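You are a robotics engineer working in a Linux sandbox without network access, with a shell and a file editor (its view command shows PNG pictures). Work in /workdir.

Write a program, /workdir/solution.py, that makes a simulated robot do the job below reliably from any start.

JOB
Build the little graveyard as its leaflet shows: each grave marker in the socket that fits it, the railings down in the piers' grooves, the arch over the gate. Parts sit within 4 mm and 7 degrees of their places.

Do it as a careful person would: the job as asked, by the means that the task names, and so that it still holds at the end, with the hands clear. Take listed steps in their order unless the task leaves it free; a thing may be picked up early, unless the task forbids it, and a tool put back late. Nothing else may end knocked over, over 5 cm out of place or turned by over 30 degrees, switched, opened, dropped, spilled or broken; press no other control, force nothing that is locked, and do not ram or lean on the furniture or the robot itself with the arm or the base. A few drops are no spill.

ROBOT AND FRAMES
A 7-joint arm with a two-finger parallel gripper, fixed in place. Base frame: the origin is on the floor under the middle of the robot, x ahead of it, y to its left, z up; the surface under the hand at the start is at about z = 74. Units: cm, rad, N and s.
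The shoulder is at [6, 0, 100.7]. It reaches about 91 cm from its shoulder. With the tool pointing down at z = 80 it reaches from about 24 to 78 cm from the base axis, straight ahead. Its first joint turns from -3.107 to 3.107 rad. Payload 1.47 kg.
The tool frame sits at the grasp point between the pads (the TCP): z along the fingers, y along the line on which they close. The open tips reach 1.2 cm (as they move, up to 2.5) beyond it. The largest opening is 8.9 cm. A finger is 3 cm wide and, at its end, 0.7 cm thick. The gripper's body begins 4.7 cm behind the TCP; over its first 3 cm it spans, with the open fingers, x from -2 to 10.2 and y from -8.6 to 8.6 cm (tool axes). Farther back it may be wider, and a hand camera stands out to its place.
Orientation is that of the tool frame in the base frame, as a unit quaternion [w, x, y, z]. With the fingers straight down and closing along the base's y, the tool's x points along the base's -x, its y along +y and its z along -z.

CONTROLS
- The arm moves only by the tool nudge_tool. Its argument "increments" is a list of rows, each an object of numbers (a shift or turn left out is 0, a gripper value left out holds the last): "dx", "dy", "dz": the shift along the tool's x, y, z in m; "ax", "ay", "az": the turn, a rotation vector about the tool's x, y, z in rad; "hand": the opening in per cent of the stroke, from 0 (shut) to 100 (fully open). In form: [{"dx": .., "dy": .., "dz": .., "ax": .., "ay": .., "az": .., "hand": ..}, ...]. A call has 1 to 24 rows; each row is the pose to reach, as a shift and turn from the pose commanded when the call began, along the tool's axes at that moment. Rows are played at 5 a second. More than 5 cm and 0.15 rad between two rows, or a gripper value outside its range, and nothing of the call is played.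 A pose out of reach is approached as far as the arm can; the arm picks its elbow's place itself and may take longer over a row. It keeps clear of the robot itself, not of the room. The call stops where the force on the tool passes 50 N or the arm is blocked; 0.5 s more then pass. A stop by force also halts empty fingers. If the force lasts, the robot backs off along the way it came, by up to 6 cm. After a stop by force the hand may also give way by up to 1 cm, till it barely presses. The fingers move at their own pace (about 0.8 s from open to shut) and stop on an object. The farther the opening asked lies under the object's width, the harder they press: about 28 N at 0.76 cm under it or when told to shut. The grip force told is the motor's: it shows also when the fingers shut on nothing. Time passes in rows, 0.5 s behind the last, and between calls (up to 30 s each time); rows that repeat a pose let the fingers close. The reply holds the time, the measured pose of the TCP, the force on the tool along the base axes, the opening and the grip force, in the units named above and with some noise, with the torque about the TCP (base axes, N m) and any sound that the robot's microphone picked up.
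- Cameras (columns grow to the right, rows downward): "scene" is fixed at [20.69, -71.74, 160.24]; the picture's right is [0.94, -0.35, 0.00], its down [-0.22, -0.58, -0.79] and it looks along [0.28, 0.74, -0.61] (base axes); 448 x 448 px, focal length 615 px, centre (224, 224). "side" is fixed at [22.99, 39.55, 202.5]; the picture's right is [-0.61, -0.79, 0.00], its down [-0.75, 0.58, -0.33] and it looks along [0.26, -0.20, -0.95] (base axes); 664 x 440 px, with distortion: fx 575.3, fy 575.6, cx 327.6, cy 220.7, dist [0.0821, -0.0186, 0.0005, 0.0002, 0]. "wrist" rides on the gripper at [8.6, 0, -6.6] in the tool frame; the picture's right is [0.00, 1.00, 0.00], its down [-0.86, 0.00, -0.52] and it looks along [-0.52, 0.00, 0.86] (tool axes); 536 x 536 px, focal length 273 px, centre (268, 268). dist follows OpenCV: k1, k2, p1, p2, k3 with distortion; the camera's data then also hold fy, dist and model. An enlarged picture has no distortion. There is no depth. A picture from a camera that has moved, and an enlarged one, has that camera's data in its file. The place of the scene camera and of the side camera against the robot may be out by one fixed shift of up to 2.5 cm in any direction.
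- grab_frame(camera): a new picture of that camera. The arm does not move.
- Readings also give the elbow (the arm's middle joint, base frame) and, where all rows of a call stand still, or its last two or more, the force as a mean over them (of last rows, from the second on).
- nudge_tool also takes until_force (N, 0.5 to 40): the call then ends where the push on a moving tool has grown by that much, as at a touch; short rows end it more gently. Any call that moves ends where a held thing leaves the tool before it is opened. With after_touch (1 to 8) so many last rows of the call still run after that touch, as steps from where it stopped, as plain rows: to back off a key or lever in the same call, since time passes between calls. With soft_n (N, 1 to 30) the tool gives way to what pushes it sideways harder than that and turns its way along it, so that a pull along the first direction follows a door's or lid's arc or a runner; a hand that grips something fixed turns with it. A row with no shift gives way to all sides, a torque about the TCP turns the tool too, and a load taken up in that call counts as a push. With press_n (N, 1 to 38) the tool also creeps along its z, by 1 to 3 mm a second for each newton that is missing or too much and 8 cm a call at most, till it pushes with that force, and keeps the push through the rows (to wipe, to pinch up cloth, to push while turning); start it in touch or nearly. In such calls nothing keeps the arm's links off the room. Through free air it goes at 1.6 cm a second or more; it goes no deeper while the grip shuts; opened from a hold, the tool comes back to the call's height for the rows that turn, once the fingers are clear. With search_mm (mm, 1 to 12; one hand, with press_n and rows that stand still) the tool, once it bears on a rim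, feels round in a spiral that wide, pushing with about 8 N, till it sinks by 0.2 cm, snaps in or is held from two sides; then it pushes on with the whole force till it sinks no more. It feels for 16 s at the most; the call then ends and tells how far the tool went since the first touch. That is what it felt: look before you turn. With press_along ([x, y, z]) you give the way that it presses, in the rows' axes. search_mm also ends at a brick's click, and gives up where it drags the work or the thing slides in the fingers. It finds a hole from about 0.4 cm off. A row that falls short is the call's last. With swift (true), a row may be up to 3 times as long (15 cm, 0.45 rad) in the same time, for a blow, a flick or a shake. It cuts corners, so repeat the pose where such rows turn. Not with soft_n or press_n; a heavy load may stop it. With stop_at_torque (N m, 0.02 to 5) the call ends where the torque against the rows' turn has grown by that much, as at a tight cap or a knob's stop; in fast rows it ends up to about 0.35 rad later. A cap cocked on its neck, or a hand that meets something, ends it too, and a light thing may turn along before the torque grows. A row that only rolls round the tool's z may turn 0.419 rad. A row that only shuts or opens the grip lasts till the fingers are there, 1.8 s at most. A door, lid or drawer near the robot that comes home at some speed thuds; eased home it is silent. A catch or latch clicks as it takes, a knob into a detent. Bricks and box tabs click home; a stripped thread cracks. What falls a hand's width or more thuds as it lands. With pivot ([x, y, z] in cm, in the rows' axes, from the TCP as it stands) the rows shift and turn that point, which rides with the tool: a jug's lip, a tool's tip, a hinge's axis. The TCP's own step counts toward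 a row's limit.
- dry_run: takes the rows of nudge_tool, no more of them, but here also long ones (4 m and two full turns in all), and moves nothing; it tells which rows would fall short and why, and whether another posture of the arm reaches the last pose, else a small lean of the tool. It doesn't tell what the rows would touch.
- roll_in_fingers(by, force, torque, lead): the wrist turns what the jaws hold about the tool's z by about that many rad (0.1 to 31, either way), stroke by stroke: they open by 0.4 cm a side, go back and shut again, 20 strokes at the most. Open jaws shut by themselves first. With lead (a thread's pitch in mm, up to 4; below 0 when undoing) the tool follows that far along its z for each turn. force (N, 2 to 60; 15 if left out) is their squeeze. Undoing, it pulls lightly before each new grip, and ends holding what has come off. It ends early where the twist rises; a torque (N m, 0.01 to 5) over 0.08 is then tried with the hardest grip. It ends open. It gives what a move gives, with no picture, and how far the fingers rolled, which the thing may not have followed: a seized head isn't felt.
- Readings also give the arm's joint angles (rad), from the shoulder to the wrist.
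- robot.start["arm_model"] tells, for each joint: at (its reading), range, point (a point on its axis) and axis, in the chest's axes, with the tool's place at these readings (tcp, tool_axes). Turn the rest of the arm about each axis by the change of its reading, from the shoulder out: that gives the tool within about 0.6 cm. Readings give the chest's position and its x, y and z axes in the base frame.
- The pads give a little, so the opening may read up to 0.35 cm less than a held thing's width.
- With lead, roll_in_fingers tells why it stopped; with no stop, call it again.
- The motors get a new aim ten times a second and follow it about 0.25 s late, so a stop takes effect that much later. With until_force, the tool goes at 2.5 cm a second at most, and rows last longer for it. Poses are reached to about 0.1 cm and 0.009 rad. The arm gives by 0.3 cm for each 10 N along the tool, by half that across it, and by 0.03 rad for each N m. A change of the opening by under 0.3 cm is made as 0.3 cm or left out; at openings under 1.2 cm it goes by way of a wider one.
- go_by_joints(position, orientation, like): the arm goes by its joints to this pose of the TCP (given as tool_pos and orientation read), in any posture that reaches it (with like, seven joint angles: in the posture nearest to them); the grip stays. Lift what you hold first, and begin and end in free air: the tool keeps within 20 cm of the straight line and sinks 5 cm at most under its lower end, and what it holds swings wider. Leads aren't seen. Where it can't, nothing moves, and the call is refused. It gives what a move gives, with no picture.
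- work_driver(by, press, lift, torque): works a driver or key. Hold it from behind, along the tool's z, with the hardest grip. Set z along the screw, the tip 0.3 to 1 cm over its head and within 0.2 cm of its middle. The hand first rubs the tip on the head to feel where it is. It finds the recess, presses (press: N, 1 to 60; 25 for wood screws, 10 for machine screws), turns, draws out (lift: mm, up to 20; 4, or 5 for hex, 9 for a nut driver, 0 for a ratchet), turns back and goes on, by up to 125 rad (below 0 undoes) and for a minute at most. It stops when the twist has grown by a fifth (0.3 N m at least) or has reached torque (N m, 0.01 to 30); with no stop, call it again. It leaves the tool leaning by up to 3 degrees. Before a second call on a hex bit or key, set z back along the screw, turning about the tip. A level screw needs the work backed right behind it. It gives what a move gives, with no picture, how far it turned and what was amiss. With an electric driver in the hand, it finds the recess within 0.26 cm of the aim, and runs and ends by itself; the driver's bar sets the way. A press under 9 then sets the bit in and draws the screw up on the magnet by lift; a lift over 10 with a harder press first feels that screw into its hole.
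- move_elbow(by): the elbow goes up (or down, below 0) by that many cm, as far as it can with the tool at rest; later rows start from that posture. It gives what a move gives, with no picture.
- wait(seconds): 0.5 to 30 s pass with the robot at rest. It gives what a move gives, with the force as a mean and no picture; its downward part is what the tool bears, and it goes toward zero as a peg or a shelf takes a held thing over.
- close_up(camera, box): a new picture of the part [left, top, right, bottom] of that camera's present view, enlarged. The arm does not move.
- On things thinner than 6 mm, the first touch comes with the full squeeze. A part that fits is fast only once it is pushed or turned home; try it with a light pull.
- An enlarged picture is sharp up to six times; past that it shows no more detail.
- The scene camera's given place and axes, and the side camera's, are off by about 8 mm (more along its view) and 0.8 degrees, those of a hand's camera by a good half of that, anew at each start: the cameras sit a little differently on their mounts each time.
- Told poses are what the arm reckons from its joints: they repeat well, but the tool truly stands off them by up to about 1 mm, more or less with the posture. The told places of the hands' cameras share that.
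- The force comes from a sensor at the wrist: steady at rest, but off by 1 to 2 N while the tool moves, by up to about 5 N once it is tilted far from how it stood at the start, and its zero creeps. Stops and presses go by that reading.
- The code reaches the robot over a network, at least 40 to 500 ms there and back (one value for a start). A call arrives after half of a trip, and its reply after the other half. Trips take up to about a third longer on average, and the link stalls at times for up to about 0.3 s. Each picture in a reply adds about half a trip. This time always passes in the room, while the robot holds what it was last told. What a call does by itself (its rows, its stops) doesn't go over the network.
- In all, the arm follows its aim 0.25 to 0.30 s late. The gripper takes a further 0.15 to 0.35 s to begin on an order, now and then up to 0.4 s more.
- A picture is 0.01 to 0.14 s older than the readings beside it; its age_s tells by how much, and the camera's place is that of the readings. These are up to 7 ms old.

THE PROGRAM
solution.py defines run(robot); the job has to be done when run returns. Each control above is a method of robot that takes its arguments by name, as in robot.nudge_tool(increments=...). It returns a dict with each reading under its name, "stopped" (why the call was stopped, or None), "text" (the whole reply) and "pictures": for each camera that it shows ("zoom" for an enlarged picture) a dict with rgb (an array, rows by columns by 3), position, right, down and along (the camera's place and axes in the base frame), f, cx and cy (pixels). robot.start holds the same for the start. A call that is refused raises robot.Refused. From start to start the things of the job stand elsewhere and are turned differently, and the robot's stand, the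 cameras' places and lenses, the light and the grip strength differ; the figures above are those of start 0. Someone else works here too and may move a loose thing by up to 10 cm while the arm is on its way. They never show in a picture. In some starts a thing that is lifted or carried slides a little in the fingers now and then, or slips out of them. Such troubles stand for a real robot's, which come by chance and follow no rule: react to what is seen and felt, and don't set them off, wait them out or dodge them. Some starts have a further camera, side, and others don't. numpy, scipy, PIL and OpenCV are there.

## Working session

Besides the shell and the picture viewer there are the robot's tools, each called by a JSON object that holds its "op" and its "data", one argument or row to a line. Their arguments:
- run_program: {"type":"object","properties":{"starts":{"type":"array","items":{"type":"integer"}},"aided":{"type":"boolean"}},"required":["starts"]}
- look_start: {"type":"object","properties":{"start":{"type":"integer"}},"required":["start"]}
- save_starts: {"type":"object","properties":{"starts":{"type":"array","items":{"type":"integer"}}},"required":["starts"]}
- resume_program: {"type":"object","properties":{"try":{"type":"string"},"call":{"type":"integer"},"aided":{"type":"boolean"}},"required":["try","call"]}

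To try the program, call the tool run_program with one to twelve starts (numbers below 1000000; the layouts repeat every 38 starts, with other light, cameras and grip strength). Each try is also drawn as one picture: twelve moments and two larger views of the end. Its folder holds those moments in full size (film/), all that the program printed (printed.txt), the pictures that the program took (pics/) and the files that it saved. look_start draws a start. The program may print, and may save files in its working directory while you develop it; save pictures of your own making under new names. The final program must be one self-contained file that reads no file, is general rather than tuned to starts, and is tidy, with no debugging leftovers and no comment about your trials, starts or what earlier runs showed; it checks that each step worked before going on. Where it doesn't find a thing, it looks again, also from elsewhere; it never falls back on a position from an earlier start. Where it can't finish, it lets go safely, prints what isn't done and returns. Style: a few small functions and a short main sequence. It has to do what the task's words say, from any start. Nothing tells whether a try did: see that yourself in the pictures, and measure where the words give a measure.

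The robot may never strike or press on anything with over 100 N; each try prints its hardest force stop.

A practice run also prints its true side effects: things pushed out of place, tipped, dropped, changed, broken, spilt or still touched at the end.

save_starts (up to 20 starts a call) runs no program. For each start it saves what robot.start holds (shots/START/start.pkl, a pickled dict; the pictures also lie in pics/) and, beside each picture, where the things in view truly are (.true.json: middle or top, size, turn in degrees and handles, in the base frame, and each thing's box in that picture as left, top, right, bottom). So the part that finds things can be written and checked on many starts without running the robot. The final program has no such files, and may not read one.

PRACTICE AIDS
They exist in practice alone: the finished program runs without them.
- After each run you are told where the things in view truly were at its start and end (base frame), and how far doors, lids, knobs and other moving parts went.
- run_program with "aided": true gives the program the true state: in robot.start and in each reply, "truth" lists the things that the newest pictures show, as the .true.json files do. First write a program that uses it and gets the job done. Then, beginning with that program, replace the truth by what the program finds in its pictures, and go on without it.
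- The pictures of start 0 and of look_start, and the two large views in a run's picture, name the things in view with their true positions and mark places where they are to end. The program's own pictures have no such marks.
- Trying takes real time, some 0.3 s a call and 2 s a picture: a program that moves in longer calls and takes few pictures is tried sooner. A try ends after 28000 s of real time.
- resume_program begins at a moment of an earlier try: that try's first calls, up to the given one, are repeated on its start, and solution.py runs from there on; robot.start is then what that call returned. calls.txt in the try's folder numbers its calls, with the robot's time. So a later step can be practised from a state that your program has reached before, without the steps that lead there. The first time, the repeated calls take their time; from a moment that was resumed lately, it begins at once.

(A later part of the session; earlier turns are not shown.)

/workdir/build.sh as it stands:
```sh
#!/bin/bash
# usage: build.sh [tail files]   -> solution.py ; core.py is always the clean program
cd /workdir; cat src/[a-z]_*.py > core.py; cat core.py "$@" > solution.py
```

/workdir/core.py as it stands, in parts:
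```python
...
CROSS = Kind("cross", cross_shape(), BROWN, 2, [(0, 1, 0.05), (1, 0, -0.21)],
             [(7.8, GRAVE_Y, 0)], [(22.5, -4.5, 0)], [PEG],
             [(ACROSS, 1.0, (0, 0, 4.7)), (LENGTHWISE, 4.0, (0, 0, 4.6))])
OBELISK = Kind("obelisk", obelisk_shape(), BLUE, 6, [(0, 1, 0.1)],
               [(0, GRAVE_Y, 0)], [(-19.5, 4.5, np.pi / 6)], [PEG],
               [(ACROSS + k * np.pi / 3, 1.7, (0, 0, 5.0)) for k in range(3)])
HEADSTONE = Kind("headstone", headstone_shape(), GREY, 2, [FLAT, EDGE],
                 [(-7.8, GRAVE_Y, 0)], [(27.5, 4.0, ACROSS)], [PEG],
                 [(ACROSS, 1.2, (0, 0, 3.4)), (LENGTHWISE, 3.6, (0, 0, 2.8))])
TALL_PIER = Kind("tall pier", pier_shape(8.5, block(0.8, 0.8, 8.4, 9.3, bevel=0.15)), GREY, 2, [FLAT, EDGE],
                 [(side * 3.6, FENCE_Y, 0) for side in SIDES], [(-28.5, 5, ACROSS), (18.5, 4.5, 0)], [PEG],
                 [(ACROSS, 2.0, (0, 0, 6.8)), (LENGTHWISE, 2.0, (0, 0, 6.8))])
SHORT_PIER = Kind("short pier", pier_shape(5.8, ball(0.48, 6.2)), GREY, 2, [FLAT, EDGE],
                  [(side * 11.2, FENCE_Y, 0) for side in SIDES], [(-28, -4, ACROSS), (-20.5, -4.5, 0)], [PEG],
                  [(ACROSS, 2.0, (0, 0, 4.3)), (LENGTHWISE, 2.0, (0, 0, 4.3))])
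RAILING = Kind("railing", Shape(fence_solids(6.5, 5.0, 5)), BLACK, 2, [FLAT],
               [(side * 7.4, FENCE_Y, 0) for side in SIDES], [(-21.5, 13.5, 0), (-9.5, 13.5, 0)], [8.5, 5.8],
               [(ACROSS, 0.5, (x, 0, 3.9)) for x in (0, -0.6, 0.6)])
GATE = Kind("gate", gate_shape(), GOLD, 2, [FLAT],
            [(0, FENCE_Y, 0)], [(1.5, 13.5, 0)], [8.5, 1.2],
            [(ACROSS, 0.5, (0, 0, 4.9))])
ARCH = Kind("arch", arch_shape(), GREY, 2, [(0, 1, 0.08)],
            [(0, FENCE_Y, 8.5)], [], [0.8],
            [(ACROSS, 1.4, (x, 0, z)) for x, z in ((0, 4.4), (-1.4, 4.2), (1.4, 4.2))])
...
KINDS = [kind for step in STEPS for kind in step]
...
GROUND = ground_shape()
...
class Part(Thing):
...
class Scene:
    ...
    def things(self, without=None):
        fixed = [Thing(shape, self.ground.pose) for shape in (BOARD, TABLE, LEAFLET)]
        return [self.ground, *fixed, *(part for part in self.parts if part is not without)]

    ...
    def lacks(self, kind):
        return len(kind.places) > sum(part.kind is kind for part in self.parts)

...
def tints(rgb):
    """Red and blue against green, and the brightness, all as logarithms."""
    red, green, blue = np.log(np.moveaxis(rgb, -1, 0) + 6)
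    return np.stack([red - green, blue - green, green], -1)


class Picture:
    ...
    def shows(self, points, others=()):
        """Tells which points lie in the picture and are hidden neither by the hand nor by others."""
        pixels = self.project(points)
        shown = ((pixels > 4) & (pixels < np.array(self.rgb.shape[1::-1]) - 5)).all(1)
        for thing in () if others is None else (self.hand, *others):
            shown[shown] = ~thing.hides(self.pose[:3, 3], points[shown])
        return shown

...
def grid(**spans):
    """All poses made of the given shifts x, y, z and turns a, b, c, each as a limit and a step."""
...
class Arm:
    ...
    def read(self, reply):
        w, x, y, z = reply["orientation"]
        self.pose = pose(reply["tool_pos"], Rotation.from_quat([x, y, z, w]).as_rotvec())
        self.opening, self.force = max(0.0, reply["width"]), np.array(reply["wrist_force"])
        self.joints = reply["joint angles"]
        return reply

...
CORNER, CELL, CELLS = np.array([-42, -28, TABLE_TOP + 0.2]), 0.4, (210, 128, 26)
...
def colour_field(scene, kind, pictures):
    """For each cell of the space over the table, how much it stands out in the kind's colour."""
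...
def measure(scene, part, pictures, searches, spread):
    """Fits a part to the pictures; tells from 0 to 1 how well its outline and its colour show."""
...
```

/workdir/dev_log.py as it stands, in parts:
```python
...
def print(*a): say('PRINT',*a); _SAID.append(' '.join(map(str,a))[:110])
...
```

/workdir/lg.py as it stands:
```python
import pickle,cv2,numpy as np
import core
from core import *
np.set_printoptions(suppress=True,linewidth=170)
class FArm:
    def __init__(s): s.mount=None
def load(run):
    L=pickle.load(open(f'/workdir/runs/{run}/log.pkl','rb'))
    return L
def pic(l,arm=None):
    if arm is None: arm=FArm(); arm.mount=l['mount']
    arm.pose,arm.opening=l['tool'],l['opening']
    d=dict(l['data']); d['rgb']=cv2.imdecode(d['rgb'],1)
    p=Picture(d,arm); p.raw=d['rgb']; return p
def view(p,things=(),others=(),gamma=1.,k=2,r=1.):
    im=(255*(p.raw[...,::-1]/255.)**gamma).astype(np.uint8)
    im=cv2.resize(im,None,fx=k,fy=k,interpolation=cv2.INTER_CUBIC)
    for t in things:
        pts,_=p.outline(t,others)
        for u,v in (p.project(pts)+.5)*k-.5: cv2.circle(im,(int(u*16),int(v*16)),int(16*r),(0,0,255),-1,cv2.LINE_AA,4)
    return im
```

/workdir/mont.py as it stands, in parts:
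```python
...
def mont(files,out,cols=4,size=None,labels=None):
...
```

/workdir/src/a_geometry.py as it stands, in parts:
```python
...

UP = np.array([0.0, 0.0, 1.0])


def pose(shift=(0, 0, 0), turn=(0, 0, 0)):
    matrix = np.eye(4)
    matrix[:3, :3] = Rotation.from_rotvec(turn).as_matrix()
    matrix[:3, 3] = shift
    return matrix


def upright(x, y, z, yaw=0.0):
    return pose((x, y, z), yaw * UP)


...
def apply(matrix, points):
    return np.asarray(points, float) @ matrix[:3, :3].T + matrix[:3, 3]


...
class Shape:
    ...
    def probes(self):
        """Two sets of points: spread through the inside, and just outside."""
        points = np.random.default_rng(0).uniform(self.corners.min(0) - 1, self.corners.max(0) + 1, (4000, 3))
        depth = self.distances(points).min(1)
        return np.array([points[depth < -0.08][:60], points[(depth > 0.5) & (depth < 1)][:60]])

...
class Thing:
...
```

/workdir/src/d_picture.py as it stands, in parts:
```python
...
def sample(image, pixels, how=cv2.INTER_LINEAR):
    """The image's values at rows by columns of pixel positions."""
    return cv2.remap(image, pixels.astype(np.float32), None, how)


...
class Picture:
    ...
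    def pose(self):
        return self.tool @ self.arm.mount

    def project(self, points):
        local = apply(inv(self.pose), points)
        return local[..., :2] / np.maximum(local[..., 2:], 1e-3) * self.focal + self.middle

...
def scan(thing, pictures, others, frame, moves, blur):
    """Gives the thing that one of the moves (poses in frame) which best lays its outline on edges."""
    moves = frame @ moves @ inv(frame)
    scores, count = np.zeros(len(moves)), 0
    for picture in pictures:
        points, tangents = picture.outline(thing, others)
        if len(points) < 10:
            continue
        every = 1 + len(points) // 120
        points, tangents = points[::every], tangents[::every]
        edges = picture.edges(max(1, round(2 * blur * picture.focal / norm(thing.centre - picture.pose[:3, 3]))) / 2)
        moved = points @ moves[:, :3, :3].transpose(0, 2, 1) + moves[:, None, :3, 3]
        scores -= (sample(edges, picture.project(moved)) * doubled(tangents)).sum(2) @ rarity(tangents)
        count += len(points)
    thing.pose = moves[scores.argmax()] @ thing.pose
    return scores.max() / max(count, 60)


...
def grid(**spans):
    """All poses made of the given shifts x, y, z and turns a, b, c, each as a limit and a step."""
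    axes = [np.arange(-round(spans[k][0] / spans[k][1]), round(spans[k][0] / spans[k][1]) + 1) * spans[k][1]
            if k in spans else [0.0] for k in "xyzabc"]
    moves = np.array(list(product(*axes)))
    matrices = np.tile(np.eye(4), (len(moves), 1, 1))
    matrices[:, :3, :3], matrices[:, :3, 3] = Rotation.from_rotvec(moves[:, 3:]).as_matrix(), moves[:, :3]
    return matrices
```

View /workdir/v/a.png

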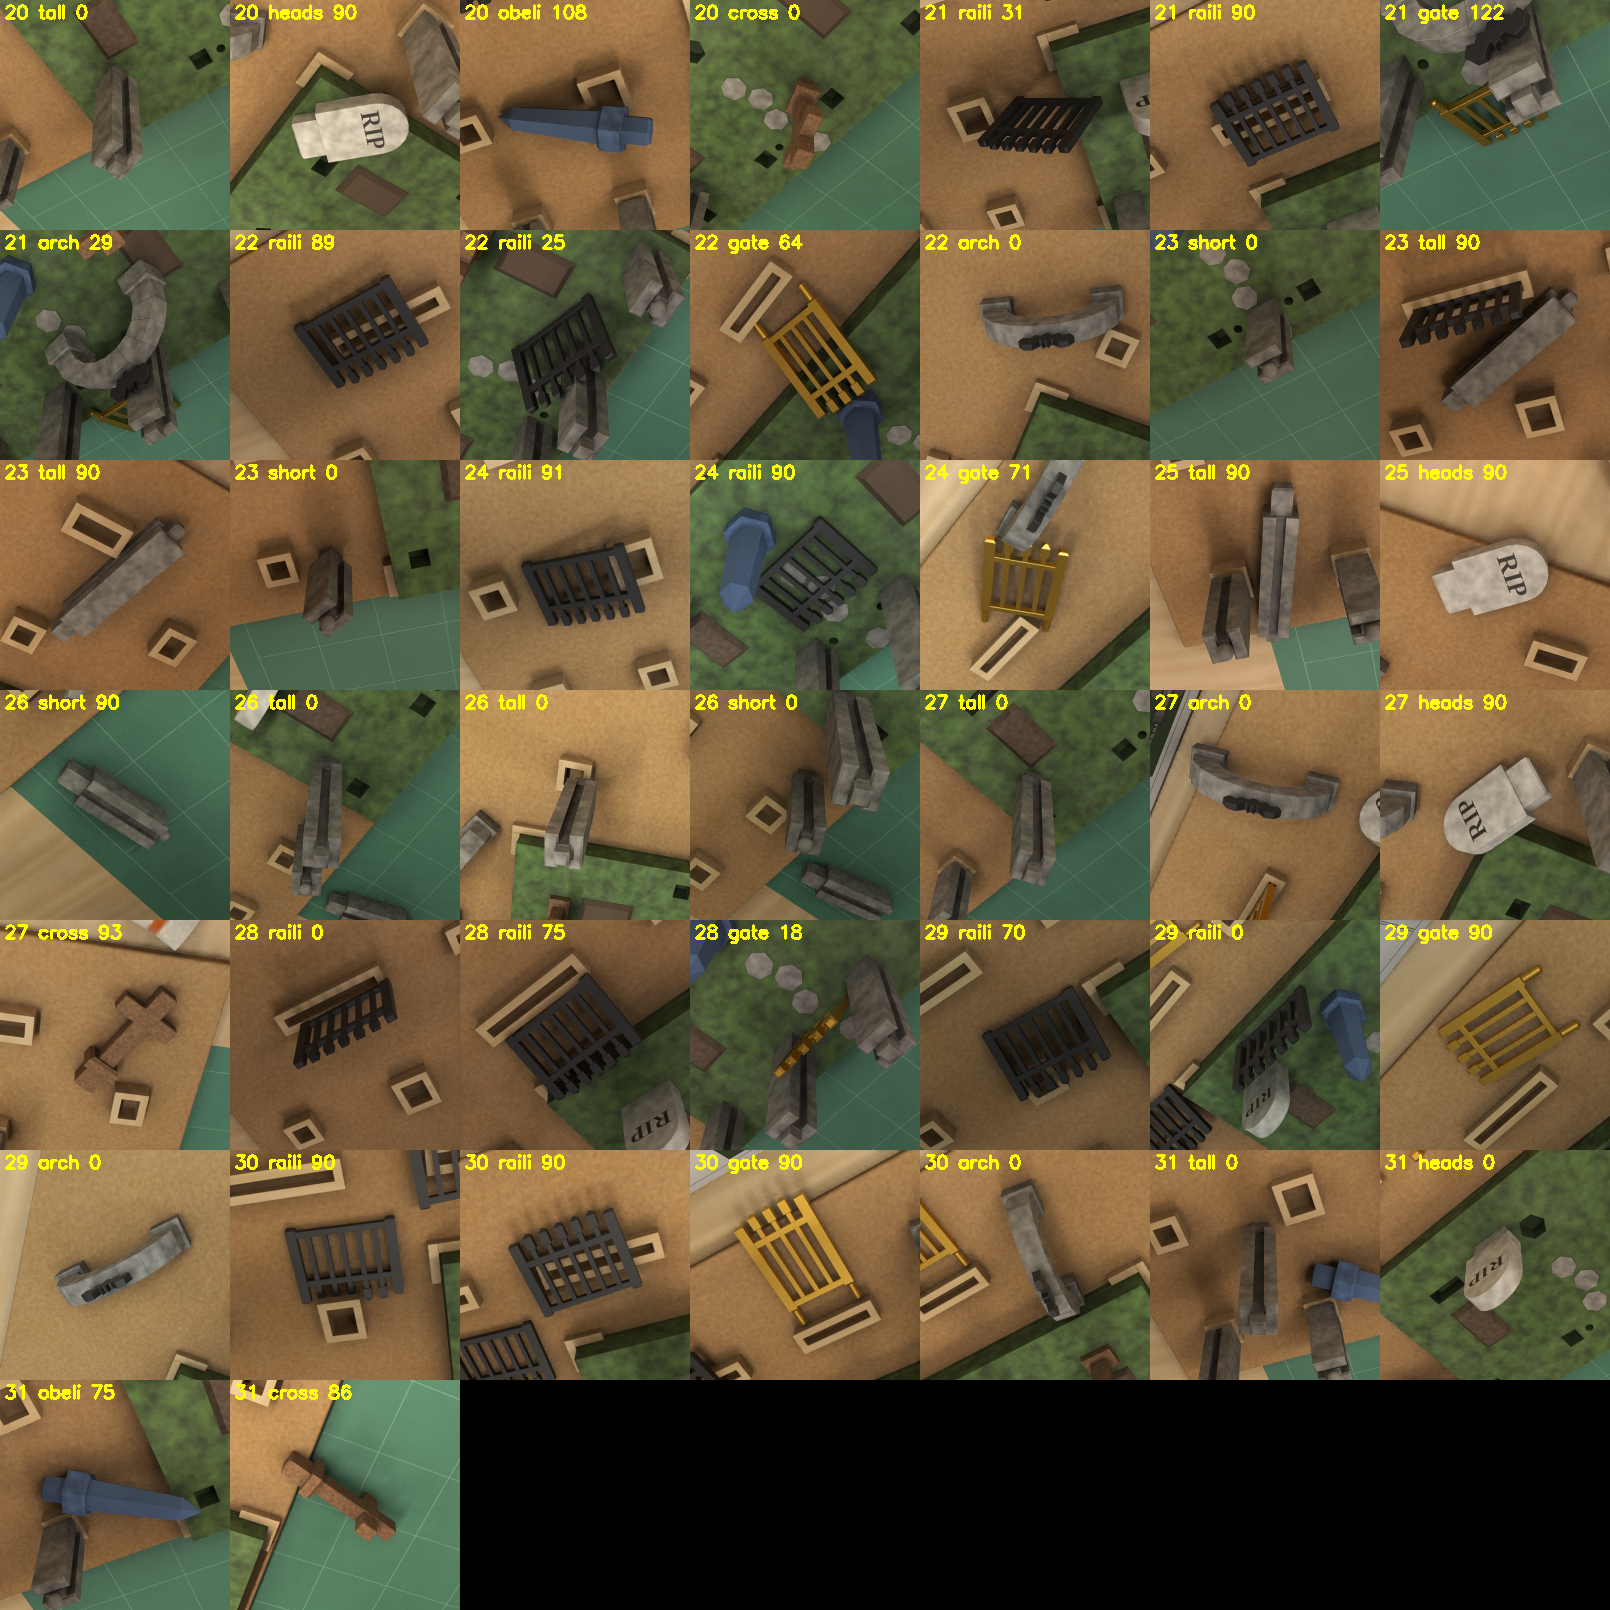

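```bash
cd /workdir && python - <<'E'
def sub(f,a,b):
    s=open(f).read(); assert s.count(a)==1,(f,a,s.count(a)); open(f,'w').write(s.replace(a,b))
sub('src/a_geometry.py','''    matrix = np.eye(4)
    matrix[:3, :3] = Rotation.from_rotvec(turn).as_matrix()
    matrix[:3, 3] = shift
    return matrix
''','''    """The pose of a shift and a rotation vector, or the poses of rows of them."""
    matrix = np.tile(np.eye(4), (*np.shape(turn)[:-1], 1, 1))
    matrix[..., :3, :3] = Rotation.from_rotvec(turn).as_matrix()
    matrix[..., :3, 3] = shift
    return matrix
''')
sub('src/a_geometry.py','''    return np.asarray(points, float) @ matrix[:3, :3].T + matrix[:3, 3]
''','''    """The points moved by a pose, or by each of several."""
    shift = matrix[:3, 3] if matrix.ndim == 2 else matrix[:, None, :3, 3]
    return np.asarray(points, float) @ np.swapaxes(matrix[..., :3, :3], -1, -2) + shift
''')
sub('src/d_picture.py','''        moved = points @ moves[:, :3, :3].transpose(0, 2, 1) + moves[:, None, :3, 3]
        scores -= (sample(edges, picture.project(moved)) * doubled''','''        scores -= (sample(edges, picture.project(apply(moves, points))) * doubled''')
sub('src/d_picture.py','''    matrices = np.tile(np.eye(4), (len(moves), 1, 1))
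    matrices[:, :3, :3], matrices[:, :3, 3] = Rotation.from_rotvec(moves[:, 3:]).as_matrix(), moves[:, :3]
    return matrices
''','''    return pose(moves[:, :3], moves[:, 3:])


def jitter(shape, size, count):
    """Random poses that move a shape about its centre by about size; the first leaves it be."""
    moves = RANDOM.normal(0, size, (count, 6)) * (np.arange(count) > 0)[:, None]
    return pose(moves[:, :3], moves[:, 3:] * 1.5 / shape.radius)
''')
sub('src/a_geometry.py','''UP = np.array([0.0, 0.0, 1.0])
''','''UP = np.array([0.0, 0.0, 1.0])
RANDOM = np.random.default_rng(0)
''')
sub('src/a_geometry.py','np.random.default_rng(0).uniform(','RANDOM.uniform(')
E
./build.sh; cat > f1.py <<'E'
def guesses(scene, kind, field):
    """Poses in which a part fills cells of its colour and leaves those round it empty, the best first."""
    probes = kind.shape.probes.reshape(-1, 3) - kind.shape.centre

    def merit(places):
        values = ndimage.map_coordinates(field, ((apply(places, probes) - CORNER) / CELL).T, order=1)
        return values[:60].mean(0) - values[60:].mean(0)

    weights = ndimage.uniform_filter(field, 4).ravel() ** 4
    cells = np.unravel_index(RANDOM.choice(field.size, 30000, p=weights / weights.sum()), CELLS)
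    places = pose(CORNER + CELL * np.transpose(cells), Rotation.random(30000, RANDOM).as_rotvec())
    if kind is ARCH: places = places @ pose((0,0,-1.))
    places = places[np.argsort(-merit(places))[:300]]
    for size in (0.8, 0.5, 0.3, 0.2):
        tries = [place @ jitter(kind.shape, size, 100) for place in places]
        places = np.array([moved[merit(moved).argmax()] for moved in tries])
    kept = []
    m=merit(places)
    for place,mm in zip(places[np.argsort(-m)],np.sort(m)[::-1]):
        part = Part(kind.shape, scene.ground.pose @ place @ pose(-kind.shape.centre), kind); part.m=mm
        if not any(same(part,other) for other in kept): kept.append(part)
        if len(kept)>=NK: break
    return kept
NK=24
def same(a,b):
    return min(abs(a.corners-apply(b.pose@upright(0,0,0,2*np.pi*k/a.kind.symmetry),a.shape.corners)).max() for k in range(a.kind.symmetry))<1.0
def hunt(scene, kind, pictures):
    parts = guesses(scene, kind, colour_field(scene, kind, pictures)); others=scene.things()
    first=[(p.m,p.centre,p.pose[2,2]) for p in parts]
    for size, keep in ((0.35, 16), (0.2, 8), (0.1, 5)):
        scores = [scan(part, pictures, others, pose(part.centre), jitter(kind.shape, size, 800), 0.7 * size) for part in parts]
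        parts = [parts[i] for i in np.argsort(scores)[::-1][:keep]]
    scores=[measure(scene, part, pictures, [jitter(kind.shape,.05,300)], (0.2,0.2,0.2,.06,.06,.06)) for part in parts]
    return [(scores[i],parts[i]) for i in np.argsort(scores)[::-1]],first
E
cat > t18.py <<'E'
from lg import *
import time,sys
exec(open(sys.argv[1]).read())
K={k.name:k for k in KINDS}
N={'grave cross':CROSS,'pointed obelisk':OBELISK,'round headstone':HEADSTONE,'tall gate pier':TALL_PIER,'short corner pier':SHORT_PIER,'fence railing':RAILING,'graveyard gate':GATE,'gate arch':ARCH}
D=pickle.load(open('v/drops.pkl','rb')); from mont import mont; ims=[]; lab=[]
for s in sys.argv[2:]:
    L=D['015_start'+s]; arm=FArm(); arm.mount=L[8]['mount']; P=[pic(l,arm) for l in L[:9]]
    g,grass,n,parts=L[8]['scene']; sc=Scene(Thing(GROUND,g),grass)
    T={}
    for l in L[:9]:
        for t in l['truth']:
            if t['name'] in N: T[tuple(t['centre'])]=t
    sc.parts=[p for p in (Part(K[n].shape,p,K[n]) for n,p in parts) if any(norm(p.centre-c)<.5 and N[t['name']] is p.kind for c,t in T.items())]
    for k in KINDS:
        for _ in range(2):
            if not sc.lacks(k): break
            t0=time.time(); R,first=hunt(sc,k,P); sco,p=R[0]
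            cand=[t for t in T.values() if N[t['name']] is k and not any(norm(q.centre-t['centre'])<.5 for q in sc.parts)]
            if not cand: break
            t=min(cand,key=lambda t:norm(p.centre-t['centre'])); e=norm(p.centre-t['centre']); tilt=np.degrees(np.arccos(p.pose[2,2]))
            ok=e<.35 and abs(tilt-t['tilt'])<4
            rank=[i for i,(m,c,z) in enumerate(first) if norm(c-t['centre'])<1 and abs(np.degrees(np.arccos(z))-t['tilt'])<20]
            alt=max([s_ for s_,q in R if not same(p,q)],default=0)
            print(s,k.name,'ok ' if ok else 'BAD',f"{sco:.2f} alt {alt:.2f} e {e:.2f} tilt {tilt:.0f}/{t['tilt']} rank {rank[:2]} m {first[0][0]:.2f} {time.time()-t0:.0f}s",flush=True)
            C=[l for l in L if l.get('close',{}).get('centre')==t['centre']]
            if C and not ok: cv2.imwrite(f'v/bad_{s}_{k.name[:4]}{_}.png',view(pic(C[2],arm),[p],k=1))
            if sco>.4: sc.parts.append(p)
            else: break
E
rm -f v/bad_*; export OMP_NUM_THREADS=1 OPENBLAS_NUM_THREADS=1; (python t18.py f1.py 20 21 22 23 24 25 > o1.txt 2>&1 & python t18.py f1.py 26 27 28 29 30 31 > o2.txt 2>&1; wait); cat o1.txt o2.txt
```

```text
20 cross ok  0.62 alt 0.39 e 0.15 tilt 1/0 rank [0, 1] m 0.53 8s
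20 obelisk ok  0.75 alt 0.00 e 0.06 tilt 107/108 rank [0, 1] m 0.64 8s
20 headstone ok  0.70 alt 0.00 e 0.07 tilt 90/90 rank [0, 1] m 0.51 10s
20 tall pier BAD 0.38 alt 0.31 e 1.23 tilt 1/0 rank [] m 0.47 11s
21 railing ok  0.69 alt 0.53 e 0.20 tilt 31/31 rank [0, 1] m 0.54 10s
21 railing BAD 0.43 alt 0.25 e 43.79 tilt 104/90 rank [] m 0.41 10s
21 gate BAD 0.29 alt 0.27 e 1.03 tilt 70/122 rank [1, 9] m 0.33 11s
21 arch ok  0.77 alt 0.00 e 0.09 tilt 29/29 rank [0, 1] m 0.44 12s
22 railing ok  0.49 alt 0.37 e 0.26 tilt 28/25 rank [1] m 0.37 9s
22 railing BAD 0.35 alt 0.35 e 35.38 tilt 106/89 rank [] m 0.38 9s
22 gate ok  0.59 alt 0.48 e 0.23 tilt 64/64 rank [0, 3] m 0.49 12s
22 arch ok  0.66 alt 0.00 e 0.13 tilt 0/0 rank [0, 1] m 0.59 12s
23 tall pier ok  0.75 alt 0.69 e 0.08 tilt 90/90 rank [0, 1] m 0.64 12s
23 tall pier ok  0.69 alt 0.00 e 0.09 tilt 90/90 rank [0, 1] m 0.63 10s
23 short pier ok  0.72 alt 0.71 e 0.07 tilt 0/0 rank [11, 12] m 0.60 12s
23 short pier ok  0.71 alt 0.60 e 0.07 tilt 0/0 rank [2, 3] m 0.61 10s
24 railing BAD 0.30 alt 0.29 e 25.38 tilt 63/90 rank [] m 0.43 8s
24 gate ok  0.63 alt 0.50 e 0.10 tilt 71/71 rank [1, 4] m 0.33 11s
25 headstone ok  0.75 alt 0.53 e 0.04 tilt 90/90 rank [0, 1] m 0.55 9s
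25 tall pier ok  0.76 alt 0.56 e 0.07 tilt 90/90 rank [0, 1] m 0.57 12s
26 tall pier BAD 0.41 alt 0.37 e 0.81 tilt 8/0 rank [11] m 0.50 10s
26 tall pier BAD 0.47 alt 0.46 e 7.87 tilt 179/0 rank [] m 0.48 11s
26 short pier ok  0.71 alt 0.52 e 0.03 tilt 89/90 rank [0, 1] m 0.57 11s
26 short pier BAD 0.52 alt 0.46 e 7.17 tilt 179/0 rank [] m 0.51 12s
27 cross BAD 0.49 alt 0.47 e 21.25 tilt 62/93 rank [] m 0.47 6s
27 headstone ok  0.74 alt 0.00 e 0.01 tilt 89/90 rank [0, 1] m 0.51 10s
27 tall pier ok  0.71 alt 0.47 e 0.02 tilt 0/0 rank [] m 0.44 11s
27 arch ok  0.74 alt 0.55 e 0.13 tilt 0/0 rank [0, 1] m 0.51 12s
28 railing ok  0.58 alt 0.37 e 0.18 tilt 0/0 rank [1, 3] m 0.53 11s
28 railing BAD 0.44 alt 0.43 e 35.81 tilt 103/75 rank [] m 0.48 10s
Traceback (most recent call last):
  File "/workdir/t18.py", line 18, in <module>
    t0=time.time(); R,first=hunt(sc,k,P); sco,p=R[0]
                            ~~~~^^^^^^^^
  File "<string>", line 28, in hunt
  File "<string>", line 3, in guesses
  File "/workdir/core.py", line 123, in probes
    return np.array([points[depth < -0.08][:60], points[(depth > 0.5) & (depth < 1)][:60]])
           ~~~~~~~~^^^^^^^^^^^^^^^^^^^^^^^^^^^^^^^^^^^^^^^^^^^^^^^^^^^^^^^^^^^^^^^^^^^^^^^^
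ValueError: setting an array element with a sequence. The requested array has an inhomogeneous shape after 1 dimensions. The detected shape was (2,) + inhomogeneous part.
```

```bash
cd /workdir && sed -i 's/self.corners.max(0) + 1, (4000, 3))/self.corners.max(0) + 1, (20000, 3))/' src/a_geometry.py && ./build.sh && cat > t19.py <<'E'
from lg import *
import sys
K={k.name:k for k in KINDS}
N={'grave cross':CROSS,'pointed obelisk':OBELISK,'round headstone':HEADSTONE,'tall gate pier':TALL_PIER,'short corner pier':SHORT_PIER,'fence railing':RAILING,'graveyard gate':GATE,'gate arch':ARCH}
D=pickle.load(open('v/drops.pkl','rb')); from mont import mont; ims=[]; lab=[]
for a in sys.argv[1:]:
    s,kn=a.split(':'); k=K[kn.replace('_',' ')]
    L=D['015_start'+s]; arm=FArm(); arm.mount=L[8]['mount']; P=[pic(l,arm) for l in L[:9]]
    g,grass,n,parts=L[8]['scene']; sc=Scene(Thing(GROUND,g),grass)
    T={}
    for l in L[:9]:
        for t in l['truth']:
            if t['name'] in N: T[tuple(t['centre'])]=t
    sc.parts=[p for p in (Part(K[n].shape,p,K[n]) for n,p in parts) if any(norm(p.centre-c)<.5 and N[t['name']] is p.kind for c,t in T.items())]
    F=colour_field(sc,k,P)
    im=cv2.applyColorMap(cv2.resize((F.max(2).T[::-1]*255).clip(0,255).astype(np.uint8),None,fx=2.5,fy=2.5,interpolation=0),cv2.COLORMAP_INFERNO)
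    for c,t in T.items():
        if N[t['name']] is k:
            u=(apply(inv(g),c)-CORNER)/CELL; cv2.circle(im,(int(u[0]*2.5),int((CELLS[1]-u[1])*2.5)),30,(0,255,0),1)
    ims.append(im); lab.append(a)
mont(ims,'v/a.png',3,None,lab)
E
python t19.py 21:railing 22:railing 24:railing 28:railing 30:railing 27:cross 26:tall_pier 20:tall_pier 21:gate
```

```text
(no output)
```

View /workdir/v/a.png

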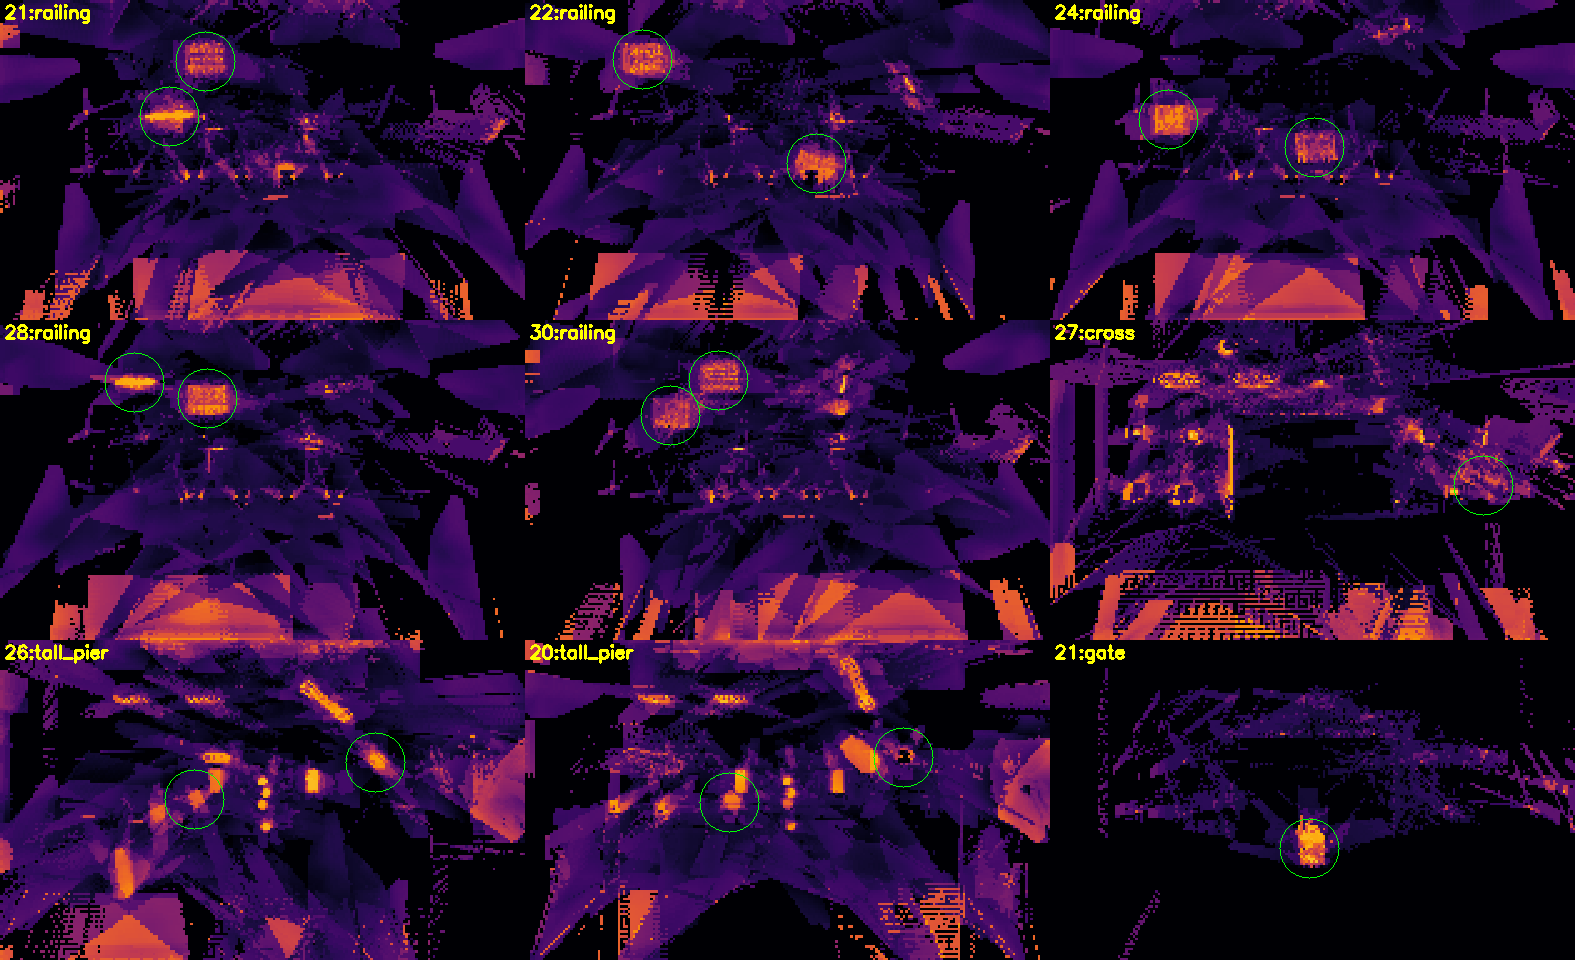

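```bash
cd /workdir && cat > f2.py <<'E'
def jitter(shape, size, count):
    """Random poses in a shape's frame that move it by about size; the first leaves it be."""
    extent = np.ptp(shape.corners, axis=0) / 2
    moves = RANDOM.normal(0, size, (count, 6)) * (np.arange(count) > 0)[:, None]
    return pose(shape.centre) @ pose(moves[:, :3], moves[:, 3:] * 1.3 / np.sqrt(extent @ extent - extent ** 2)) @ pose(-shape.centre)

def coloured(scene, kind, pictures, points, others):
    low, high = np.transpose(kind.colour) + scene.grass
    votes, views = np.zeros(len(points)), np.zeros(len(points))
    for picture in pictures:
        shown = picture.shows(points, others)
        u, v = picture.project(points[shown]).round().astype(int).T
        votes[shown] += ((picture.tints[v, u] > low) & (picture.tints[v, u] < high)).all(1)
        views += shown
    return votes / np.maximum(views, 3.5)
core.coloured=coloured

def spots(field):
    peaks = ndimage.gaussian_filter(field ** 2, 2)
    peaks -= ndimage.gaussian_filter(peaks, (8, 8, 0))
    cells = np.argwhere(peaks == ndimage.maximum_filter(peaks, (13, 13, 51)))
    return CORNER + CELL * cells[np.argsort(-peaks[*cells.T])[:NS]]
NS=8
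def guesses(scene, kind, field, spot):
    """Poses in which a part fills cells of its colour and leaves those round it empty, the best first."""
    shape=kind.shape
    def merit(places):
        cells = (apply(places, shape.probes.reshape(-1, 3)) - CORNER) / CELL
        inside, outside = np.split(ndimage.map_coordinates(field, cells.T, order=1), 2)
        return inside.mean(0) - outside.mean(0)

    places = pose(RANDOM.normal(spot, 1.3, (10000, 3)), Rotation.random(10000, RANDOM).as_rotvec()) @ pose(-shape.centre)
    places = places[np.argsort(-merit(places))[:80]]
    for size in (0.8, 0.5, 0.3, 0.2):
        tries = places[:, None] @ jitter(shape, size, 100)
        places = np.array([moved[merit(moved).argmax()] for moved in tries])
    kept = []
    m=merit(places)
    for place,mm in zip(places[np.argsort(-m)],np.sort(m)[::-1]):
        part = Part(shape, scene.ground.pose @ place, kind); part.m=mm
        if len(kept)<NK and not any(same(part,other) for other in kept): kept.append(part)
    return kept
NK=24
def same(a,b):
    return min(abs(a.corners-apply(b.pose@upright(0,0,0,2*np.pi*k/a.kind.symmetry),a.shape.corners)).max() for k in range(a.kind.symmetry))<1.0
def refine(scene,parts,pictures):
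    others=scene.things(); kind=parts[0].kind
    for size, keep in ((0.4, 16), (0.25, 8), (0.12, 4)):
        scores = [scan(part, pictures, others, part.pose, jitter(kind.shape, size, 800), 0.6 * size) for part in parts]
        parts = [parts[i] for i in np.argsort(scores)[::-1][:keep]]
    scores=[measure(scene, part, pictures, [grid()], (0.2,0.2,0.2,.06,.06,.06)) for part in parts]
    return [(scores[i],parts[i]) for i in np.argsort(scores)[::-1]]
E
cat > t20.py <<'E'
from lg import *
import time,sys
exec(open(sys.argv[1]).read())
K={k.name:k for k in KINDS}
N={'grave cross':CROSS,'pointed obelisk':OBELISK,'round headstone':HEADSTONE,'tall gate pier':TALL_PIER,'short corner pier':SHORT_PIER,'fence railing':RAILING,'graveyard gate':GATE,'gate arch':ARCH}
D=pickle.load(open('v/drops.pkl','rb')); GT={}
for s in sys.argv[2:]:
    L=D['015_start'+s]; arm=FArm(); arm.mount=L[8]['mount']; P=[pic(l,arm) for l in L[:9]]
    g,grass,n,parts=L[8]['scene']; sc=Scene(Thing(GROUND,g),grass)
    T={}
    for l in L[:9]:
        for t in l['truth']:
            if t['name'] in N: T[tuple(t['centre'])]=t
    sc.parts=[p for p in (Part(K[n].shape,p,K[n]) for n,p in parts) if any(norm(p.centre-c)<.5 and N[t['name']] is p.kind for c,t in T.items())]
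    for c,t in T.items():
        C=[pic(l,arm) for l in L if l.get('close',{}).get('centre')==t['centre']]
        if not C: continue
        k=N[t['name']]; out=f'{s} {k.name:10} {t["tilt"]:3}'
        for PP in (P,C):
            t0=time.time(); F=colour_field(sc,k,PP); S=spots(F); d=norm(apply(g,S)[:,:2]-c[:2],axis=1); i=d.argmin()
            R=refine(sc,guesses(sc,k,F,S[i]),PP); sco,p=R[0]
            e=norm(p.centre-t['centre']); tilt=np.degrees(np.arccos(p.pose[2,2])); ok=e<.35 and abs(tilt-t['tilt'])<4
            alt=max([s_ for s_,q in R if not same(p,q)],default=0)
            out+=f" | spot {i} d {d[i]:.1f} {'ok ' if ok else 'BAD'} {sco:.2f} alt {alt:.2f} e {e:.2f} t {tilt:.0f} {time.time()-t0:.0f}s"
            if ok: GT[s,c]=(k.name,p.pose)
        print(out,flush=True)
pickle.dump(GT,open(f'/tmp/gt{sys.argv[2]}.pkl','wb'))
E
export OMP_NUM_THREADS=1 OPENBLAS_NUM_THREADS=1; (python t20.py f2.py 20 21 22 23 24 25 > o1.txt 2>&1 & python t20.py f2.py 26 27 28 29 30 31 > o2.txt 2>&1; wait); cat o1.txt o2.txt
```

```text
20 tall pier    0 | spot 1 d 0.1 ok  0.60 alt 0.43 e 0.07 t 0 10s | spot 0 d 0.1 ok  0.81 alt 0.00 e 0.07 t 0 5s
20 headstone   90 | spot 0 d 0.2 ok  0.71 alt 0.00 e 0.07 t 90 7s | spot 0 d 0.6 ok  0.84 alt 0.00 e 0.05 t 90 3s
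20 obelisk    108 | spot 0 d 2.6 ok  0.74 alt 0.51 e 0.06 t 107 6s | spot 0 d 2.6 ok  0.79 alt 0.00 e 0.08 t 108 4s
20 cross        0 | spot 0 d 0.2 ok  0.61 alt 0.35 e 0.14 t 1 7s | spot 0 d 0.2 ok  0.79 alt 0.32 e 0.11 t 0 4s
21 railing     31 | spot 0 d 0.7 ok  0.70 alt 0.52 e 0.20 t 31 10s | spot 0 d 1.5 ok  0.71 alt 0.40 e 0.17 t 32 5s
21 railing     90 | spot 3 d 0.8 ok  0.32 alt 0.00 e 0.25 t 90 11s | spot 0 d 2.8 ok  0.10 alt 0.00 e 0.24 t 90 5s
21 gate       122 | spot 1 d 1.3 ok  0.68 alt 0.56 e 0.04 t 123 10s | spot 1 d 2.0 ok  0.85 alt 0.52 e 0.10 t 122 6s
21 arch        29 | spot 2 d 0.8 ok  0.77 alt 0.00 e 0.09 t 29 11s | spot 2 d 0.6 ok  0.85 alt 0.00 e 0.05 t 29 5s
22 railing     89 | spot 1 d 1.8 ok  0.46 alt 0.00 e 0.21 t 89 10s | spot 1 d 0.2 ok  0.56 alt 0.10 e 0.22 t 89 5s
22 railing     25 | spot 0 d 1.4 ok  0.51 alt 0.34 e 0.20 t 25 12s | spot 0 d 0.6 ok  0.75 alt 0.59 e 0.23 t 25 5s
22 gate        64 | spot 0 d 1.2 ok  0.59 alt 0.49 e 0.23 t 64 9s | spot 0 d 1.7 ok  0.81 alt 0.00 e 0.19 t 64 5s
22 arch         0 | spot 0 d 3.1 ok  0.66 alt 0.00 e 0.13 t 0 9s | spot 0 d 3.1 ok  0.65 alt 0.00 e 0.11 t 0 4s
23 short pier   0 | spot 5 d 0.1 ok  0.72 alt 0.60 e 0.07 t 0 9s | spot 0 d 0.1 ok  0.87 alt 0.64 e 0.06 t 0 4s
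23 tall pier   90 | spot 2 d 2.8 ok  0.69 alt 0.65 e 0.08 t 90 9s | spot 0 d 2.8 ok  0.79 alt 0.00 e 0.11 t 90 4s
23 tall pier   90 | spot 3 d 2.4 ok  0.75 alt 0.69 e 0.08 t 90 9s | spot 1 d 2.6 ok  0.74 alt 0.00 e 0.10 t 90 4s
23 short pier   0 | spot 0 d 0.2 ok  0.71 alt 0.61 e 0.07 t 0 8s | spot 0 d 0.2 ok  0.88 alt 0.61 e 0.08 t 0 4s
24 railing     91 | spot 0 d 0.6 ok  0.70 alt 0.00 e 0.16 t 92 9s | spot 0 d 0.7 ok  0.57 alt 0.32 e 0.13 t 91 5s
24 railing     90 | spot 2 d 2.2 ok  0.57 alt 0.00 e 0.20 t 89 11s | spot 1 d 2.0 ok  0.58 alt 0.04 e 0.21 t 89 5s
24 gate        71 | spot 0 d 2.2 ok  0.63 alt 0.49 e 0.10 t 71 9s | spot 1 d 2.0 ok  0.82 alt 0.00 e 0.12 t 72 5s
25 tall pier   90 | spot 2 d 3.3 ok  0.76 alt 0.61 e 0.07 t 90 8s | spot 0 d 3.0 ok  0.81 alt 0.28 e 0.09 t 90 4s
25 headstone   90 | spot 0 d 0.8 ok  0.74 alt 0.52 e 0.04 t 90 7s | spot 0 d 0.4 ok  0.80 alt 0.00 e 0.09 t 90 4s
26 short pier  90 | spot 1 d 1.4 ok  0.67 alt 0.56 e 0.03 t 89 8s | spot 0 d 1.4 ok  0.80 alt 0.67 e 0.08 t 90 4s
26 tall pier    0 | spot 2 d 0.1 ok  0.74 alt 0.00 e 0.08 t 0 9s | spot 0 d 0.4 ok  0.86 alt 0.65 e 0.08 t 0 4s
26 tall pier    0 | spot 0 d 0.4 ok  0.73 alt 0.65 e 0.09 t 0 8s | spot 0 d 0.2 ok  0.90 alt 0.68 e 0.07 t 0 4s
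26 short pier   0 | spot 3 d 0.4 ok  0.68 alt 0.53 e 0.06 t 1 7s | spot 0 d 0.2 ok  0.83 alt 0.68 e 0.09 t 0 3s
27 tall pier    0 | spot 1 d 0.1 ok  0.71 alt 0.62 e 0.02 t 0 9s | spot 0 d 0.1 ok  0.82 alt 0.65 e 0.06 t 0 4s
27 arch         0 | spot 2 d 3.1 ok  0.74 alt 0.53 e 0.13 t 0 9s | spot 0 d 3.1 ok  0.85 alt 0.47 e 0.11 t 0 4s
27 headstone   90 | spot 0 d 0.6 ok  0.74 alt 0.00 e 0.01 t 89 8s | spot 0 d 0.7 ok  0.88 alt 0.00 e 0.02 t 90 3s
27 cross       93 | spot 0 d 13.1 BAD 0.15 alt 0.12 e 13.93 t 148 5s | spot 0 d 4.7 BAD 0.05 alt 0.05 e 5.52 t 69 3s
28 railing      0 | spot 0 d 0.3 ok  0.59 alt 0.55 e 0.18 t 0 10s | spot 0 d 1.4 ok  0.76 alt 0.00 e 0.15 t 0 5s
28 railing     75 | spot 1 d 1.4 ok  0.56 alt 0.36 e 0.25 t 75 11s | spot 0 d 0.5 ok  0.76 alt 0.14 e 0.22 t 76 5s
28 gate        18 | spot 0 d 1.3 ok  0.63 alt 0.56 e 0.15 t 18 8s | spot 0 d 0.9 ok  0.85 alt 0.55 e 0.12 t 18 4s
29 railing     70 | spot 1 d 1.7 ok  0.67 alt 0.00 e 0.17 t 70 10s | spot 0 d 0.1 ok  0.73 alt 0.00 e 0.19 t 70 5s
29 railing      0 | spot 0 d 0.2 ok  0.59 alt 0.33 e 0.08 t 0 10s | spot 0 d 1.5 ok  0.73 alt 0.21 e 0.11 t 0 5s
29 gate        90 | spot 1 d 1.9 ok  0.73 alt 0.54 e 0.18 t 90 8s | spot 0 d 2.4 ok  0.73 alt 0.40 e 0.16 t 90 5s
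29 arch         0 | spot 0 d 3.4 ok  0.78 alt 0.55 e 0.05 t 0 9s | spot 0 d 3.6 ok  0.75 alt 0.49 e 0.10 t 0 5s
30 railing     90 | spot 3 d 1.2 ok  0.67 alt 0.09 e 0.28 t 90 10s | spot 0 d 1.5 ok  0.58 alt 0.00 e 0.28 t 90 4s
30 railing     90 | spot 1 d 1.7 BAD 0.49 alt 0.00 e 0.40 t 89 10s | spot 0 d 0.5 BAD 0.38 alt 0.01 e 0.39 t 90 5s
30 gate        90 | spot 0 d 1.4 BAD 0.74 alt 0.00 e 0.42 t 90 10s | spot 0 d 2.0 BAD 0.82 alt 0.00 e 0.42 t 90 5s
30 arch         0 | spot 0 d 3.1 BAD 0.77 alt 0.00 e 0.36 t 0 10s | spot 0 d 3.1 BAD 0.79 alt 0.44 e 0.38 t 0 4s
31 tall pier    0 | spot 0 d 0.3 BAD 0.66 alt 0.42 e 0.67 t 180 8s | spot 0 d 0.3 ok  0.81 alt 0.59 e 0.06 t 0 4s
31 headstone    0 | spot 1 d 0.2 ok  0.76 alt 0.00 e 0.07 t 0 7s | spot 0 d 0.2 ok  0.85 alt 0.00 e 0.09 t 0 3s
31 obelisk     75 | spot 0 d 2.2 ok  0.70 alt 0.00 e 0.02 t 75 6s | spot 0 d 1.0 ok  0.75 alt 0.00 e 0.04 t 75 3s
31 cross       86 | spot 1 d 2.1 ok  0.74 alt 0.48 e 0.08 t 87 5s | spot 0 d 2.0 ok  0.76 alt 0.00 e 0.14 t 86 3s
```

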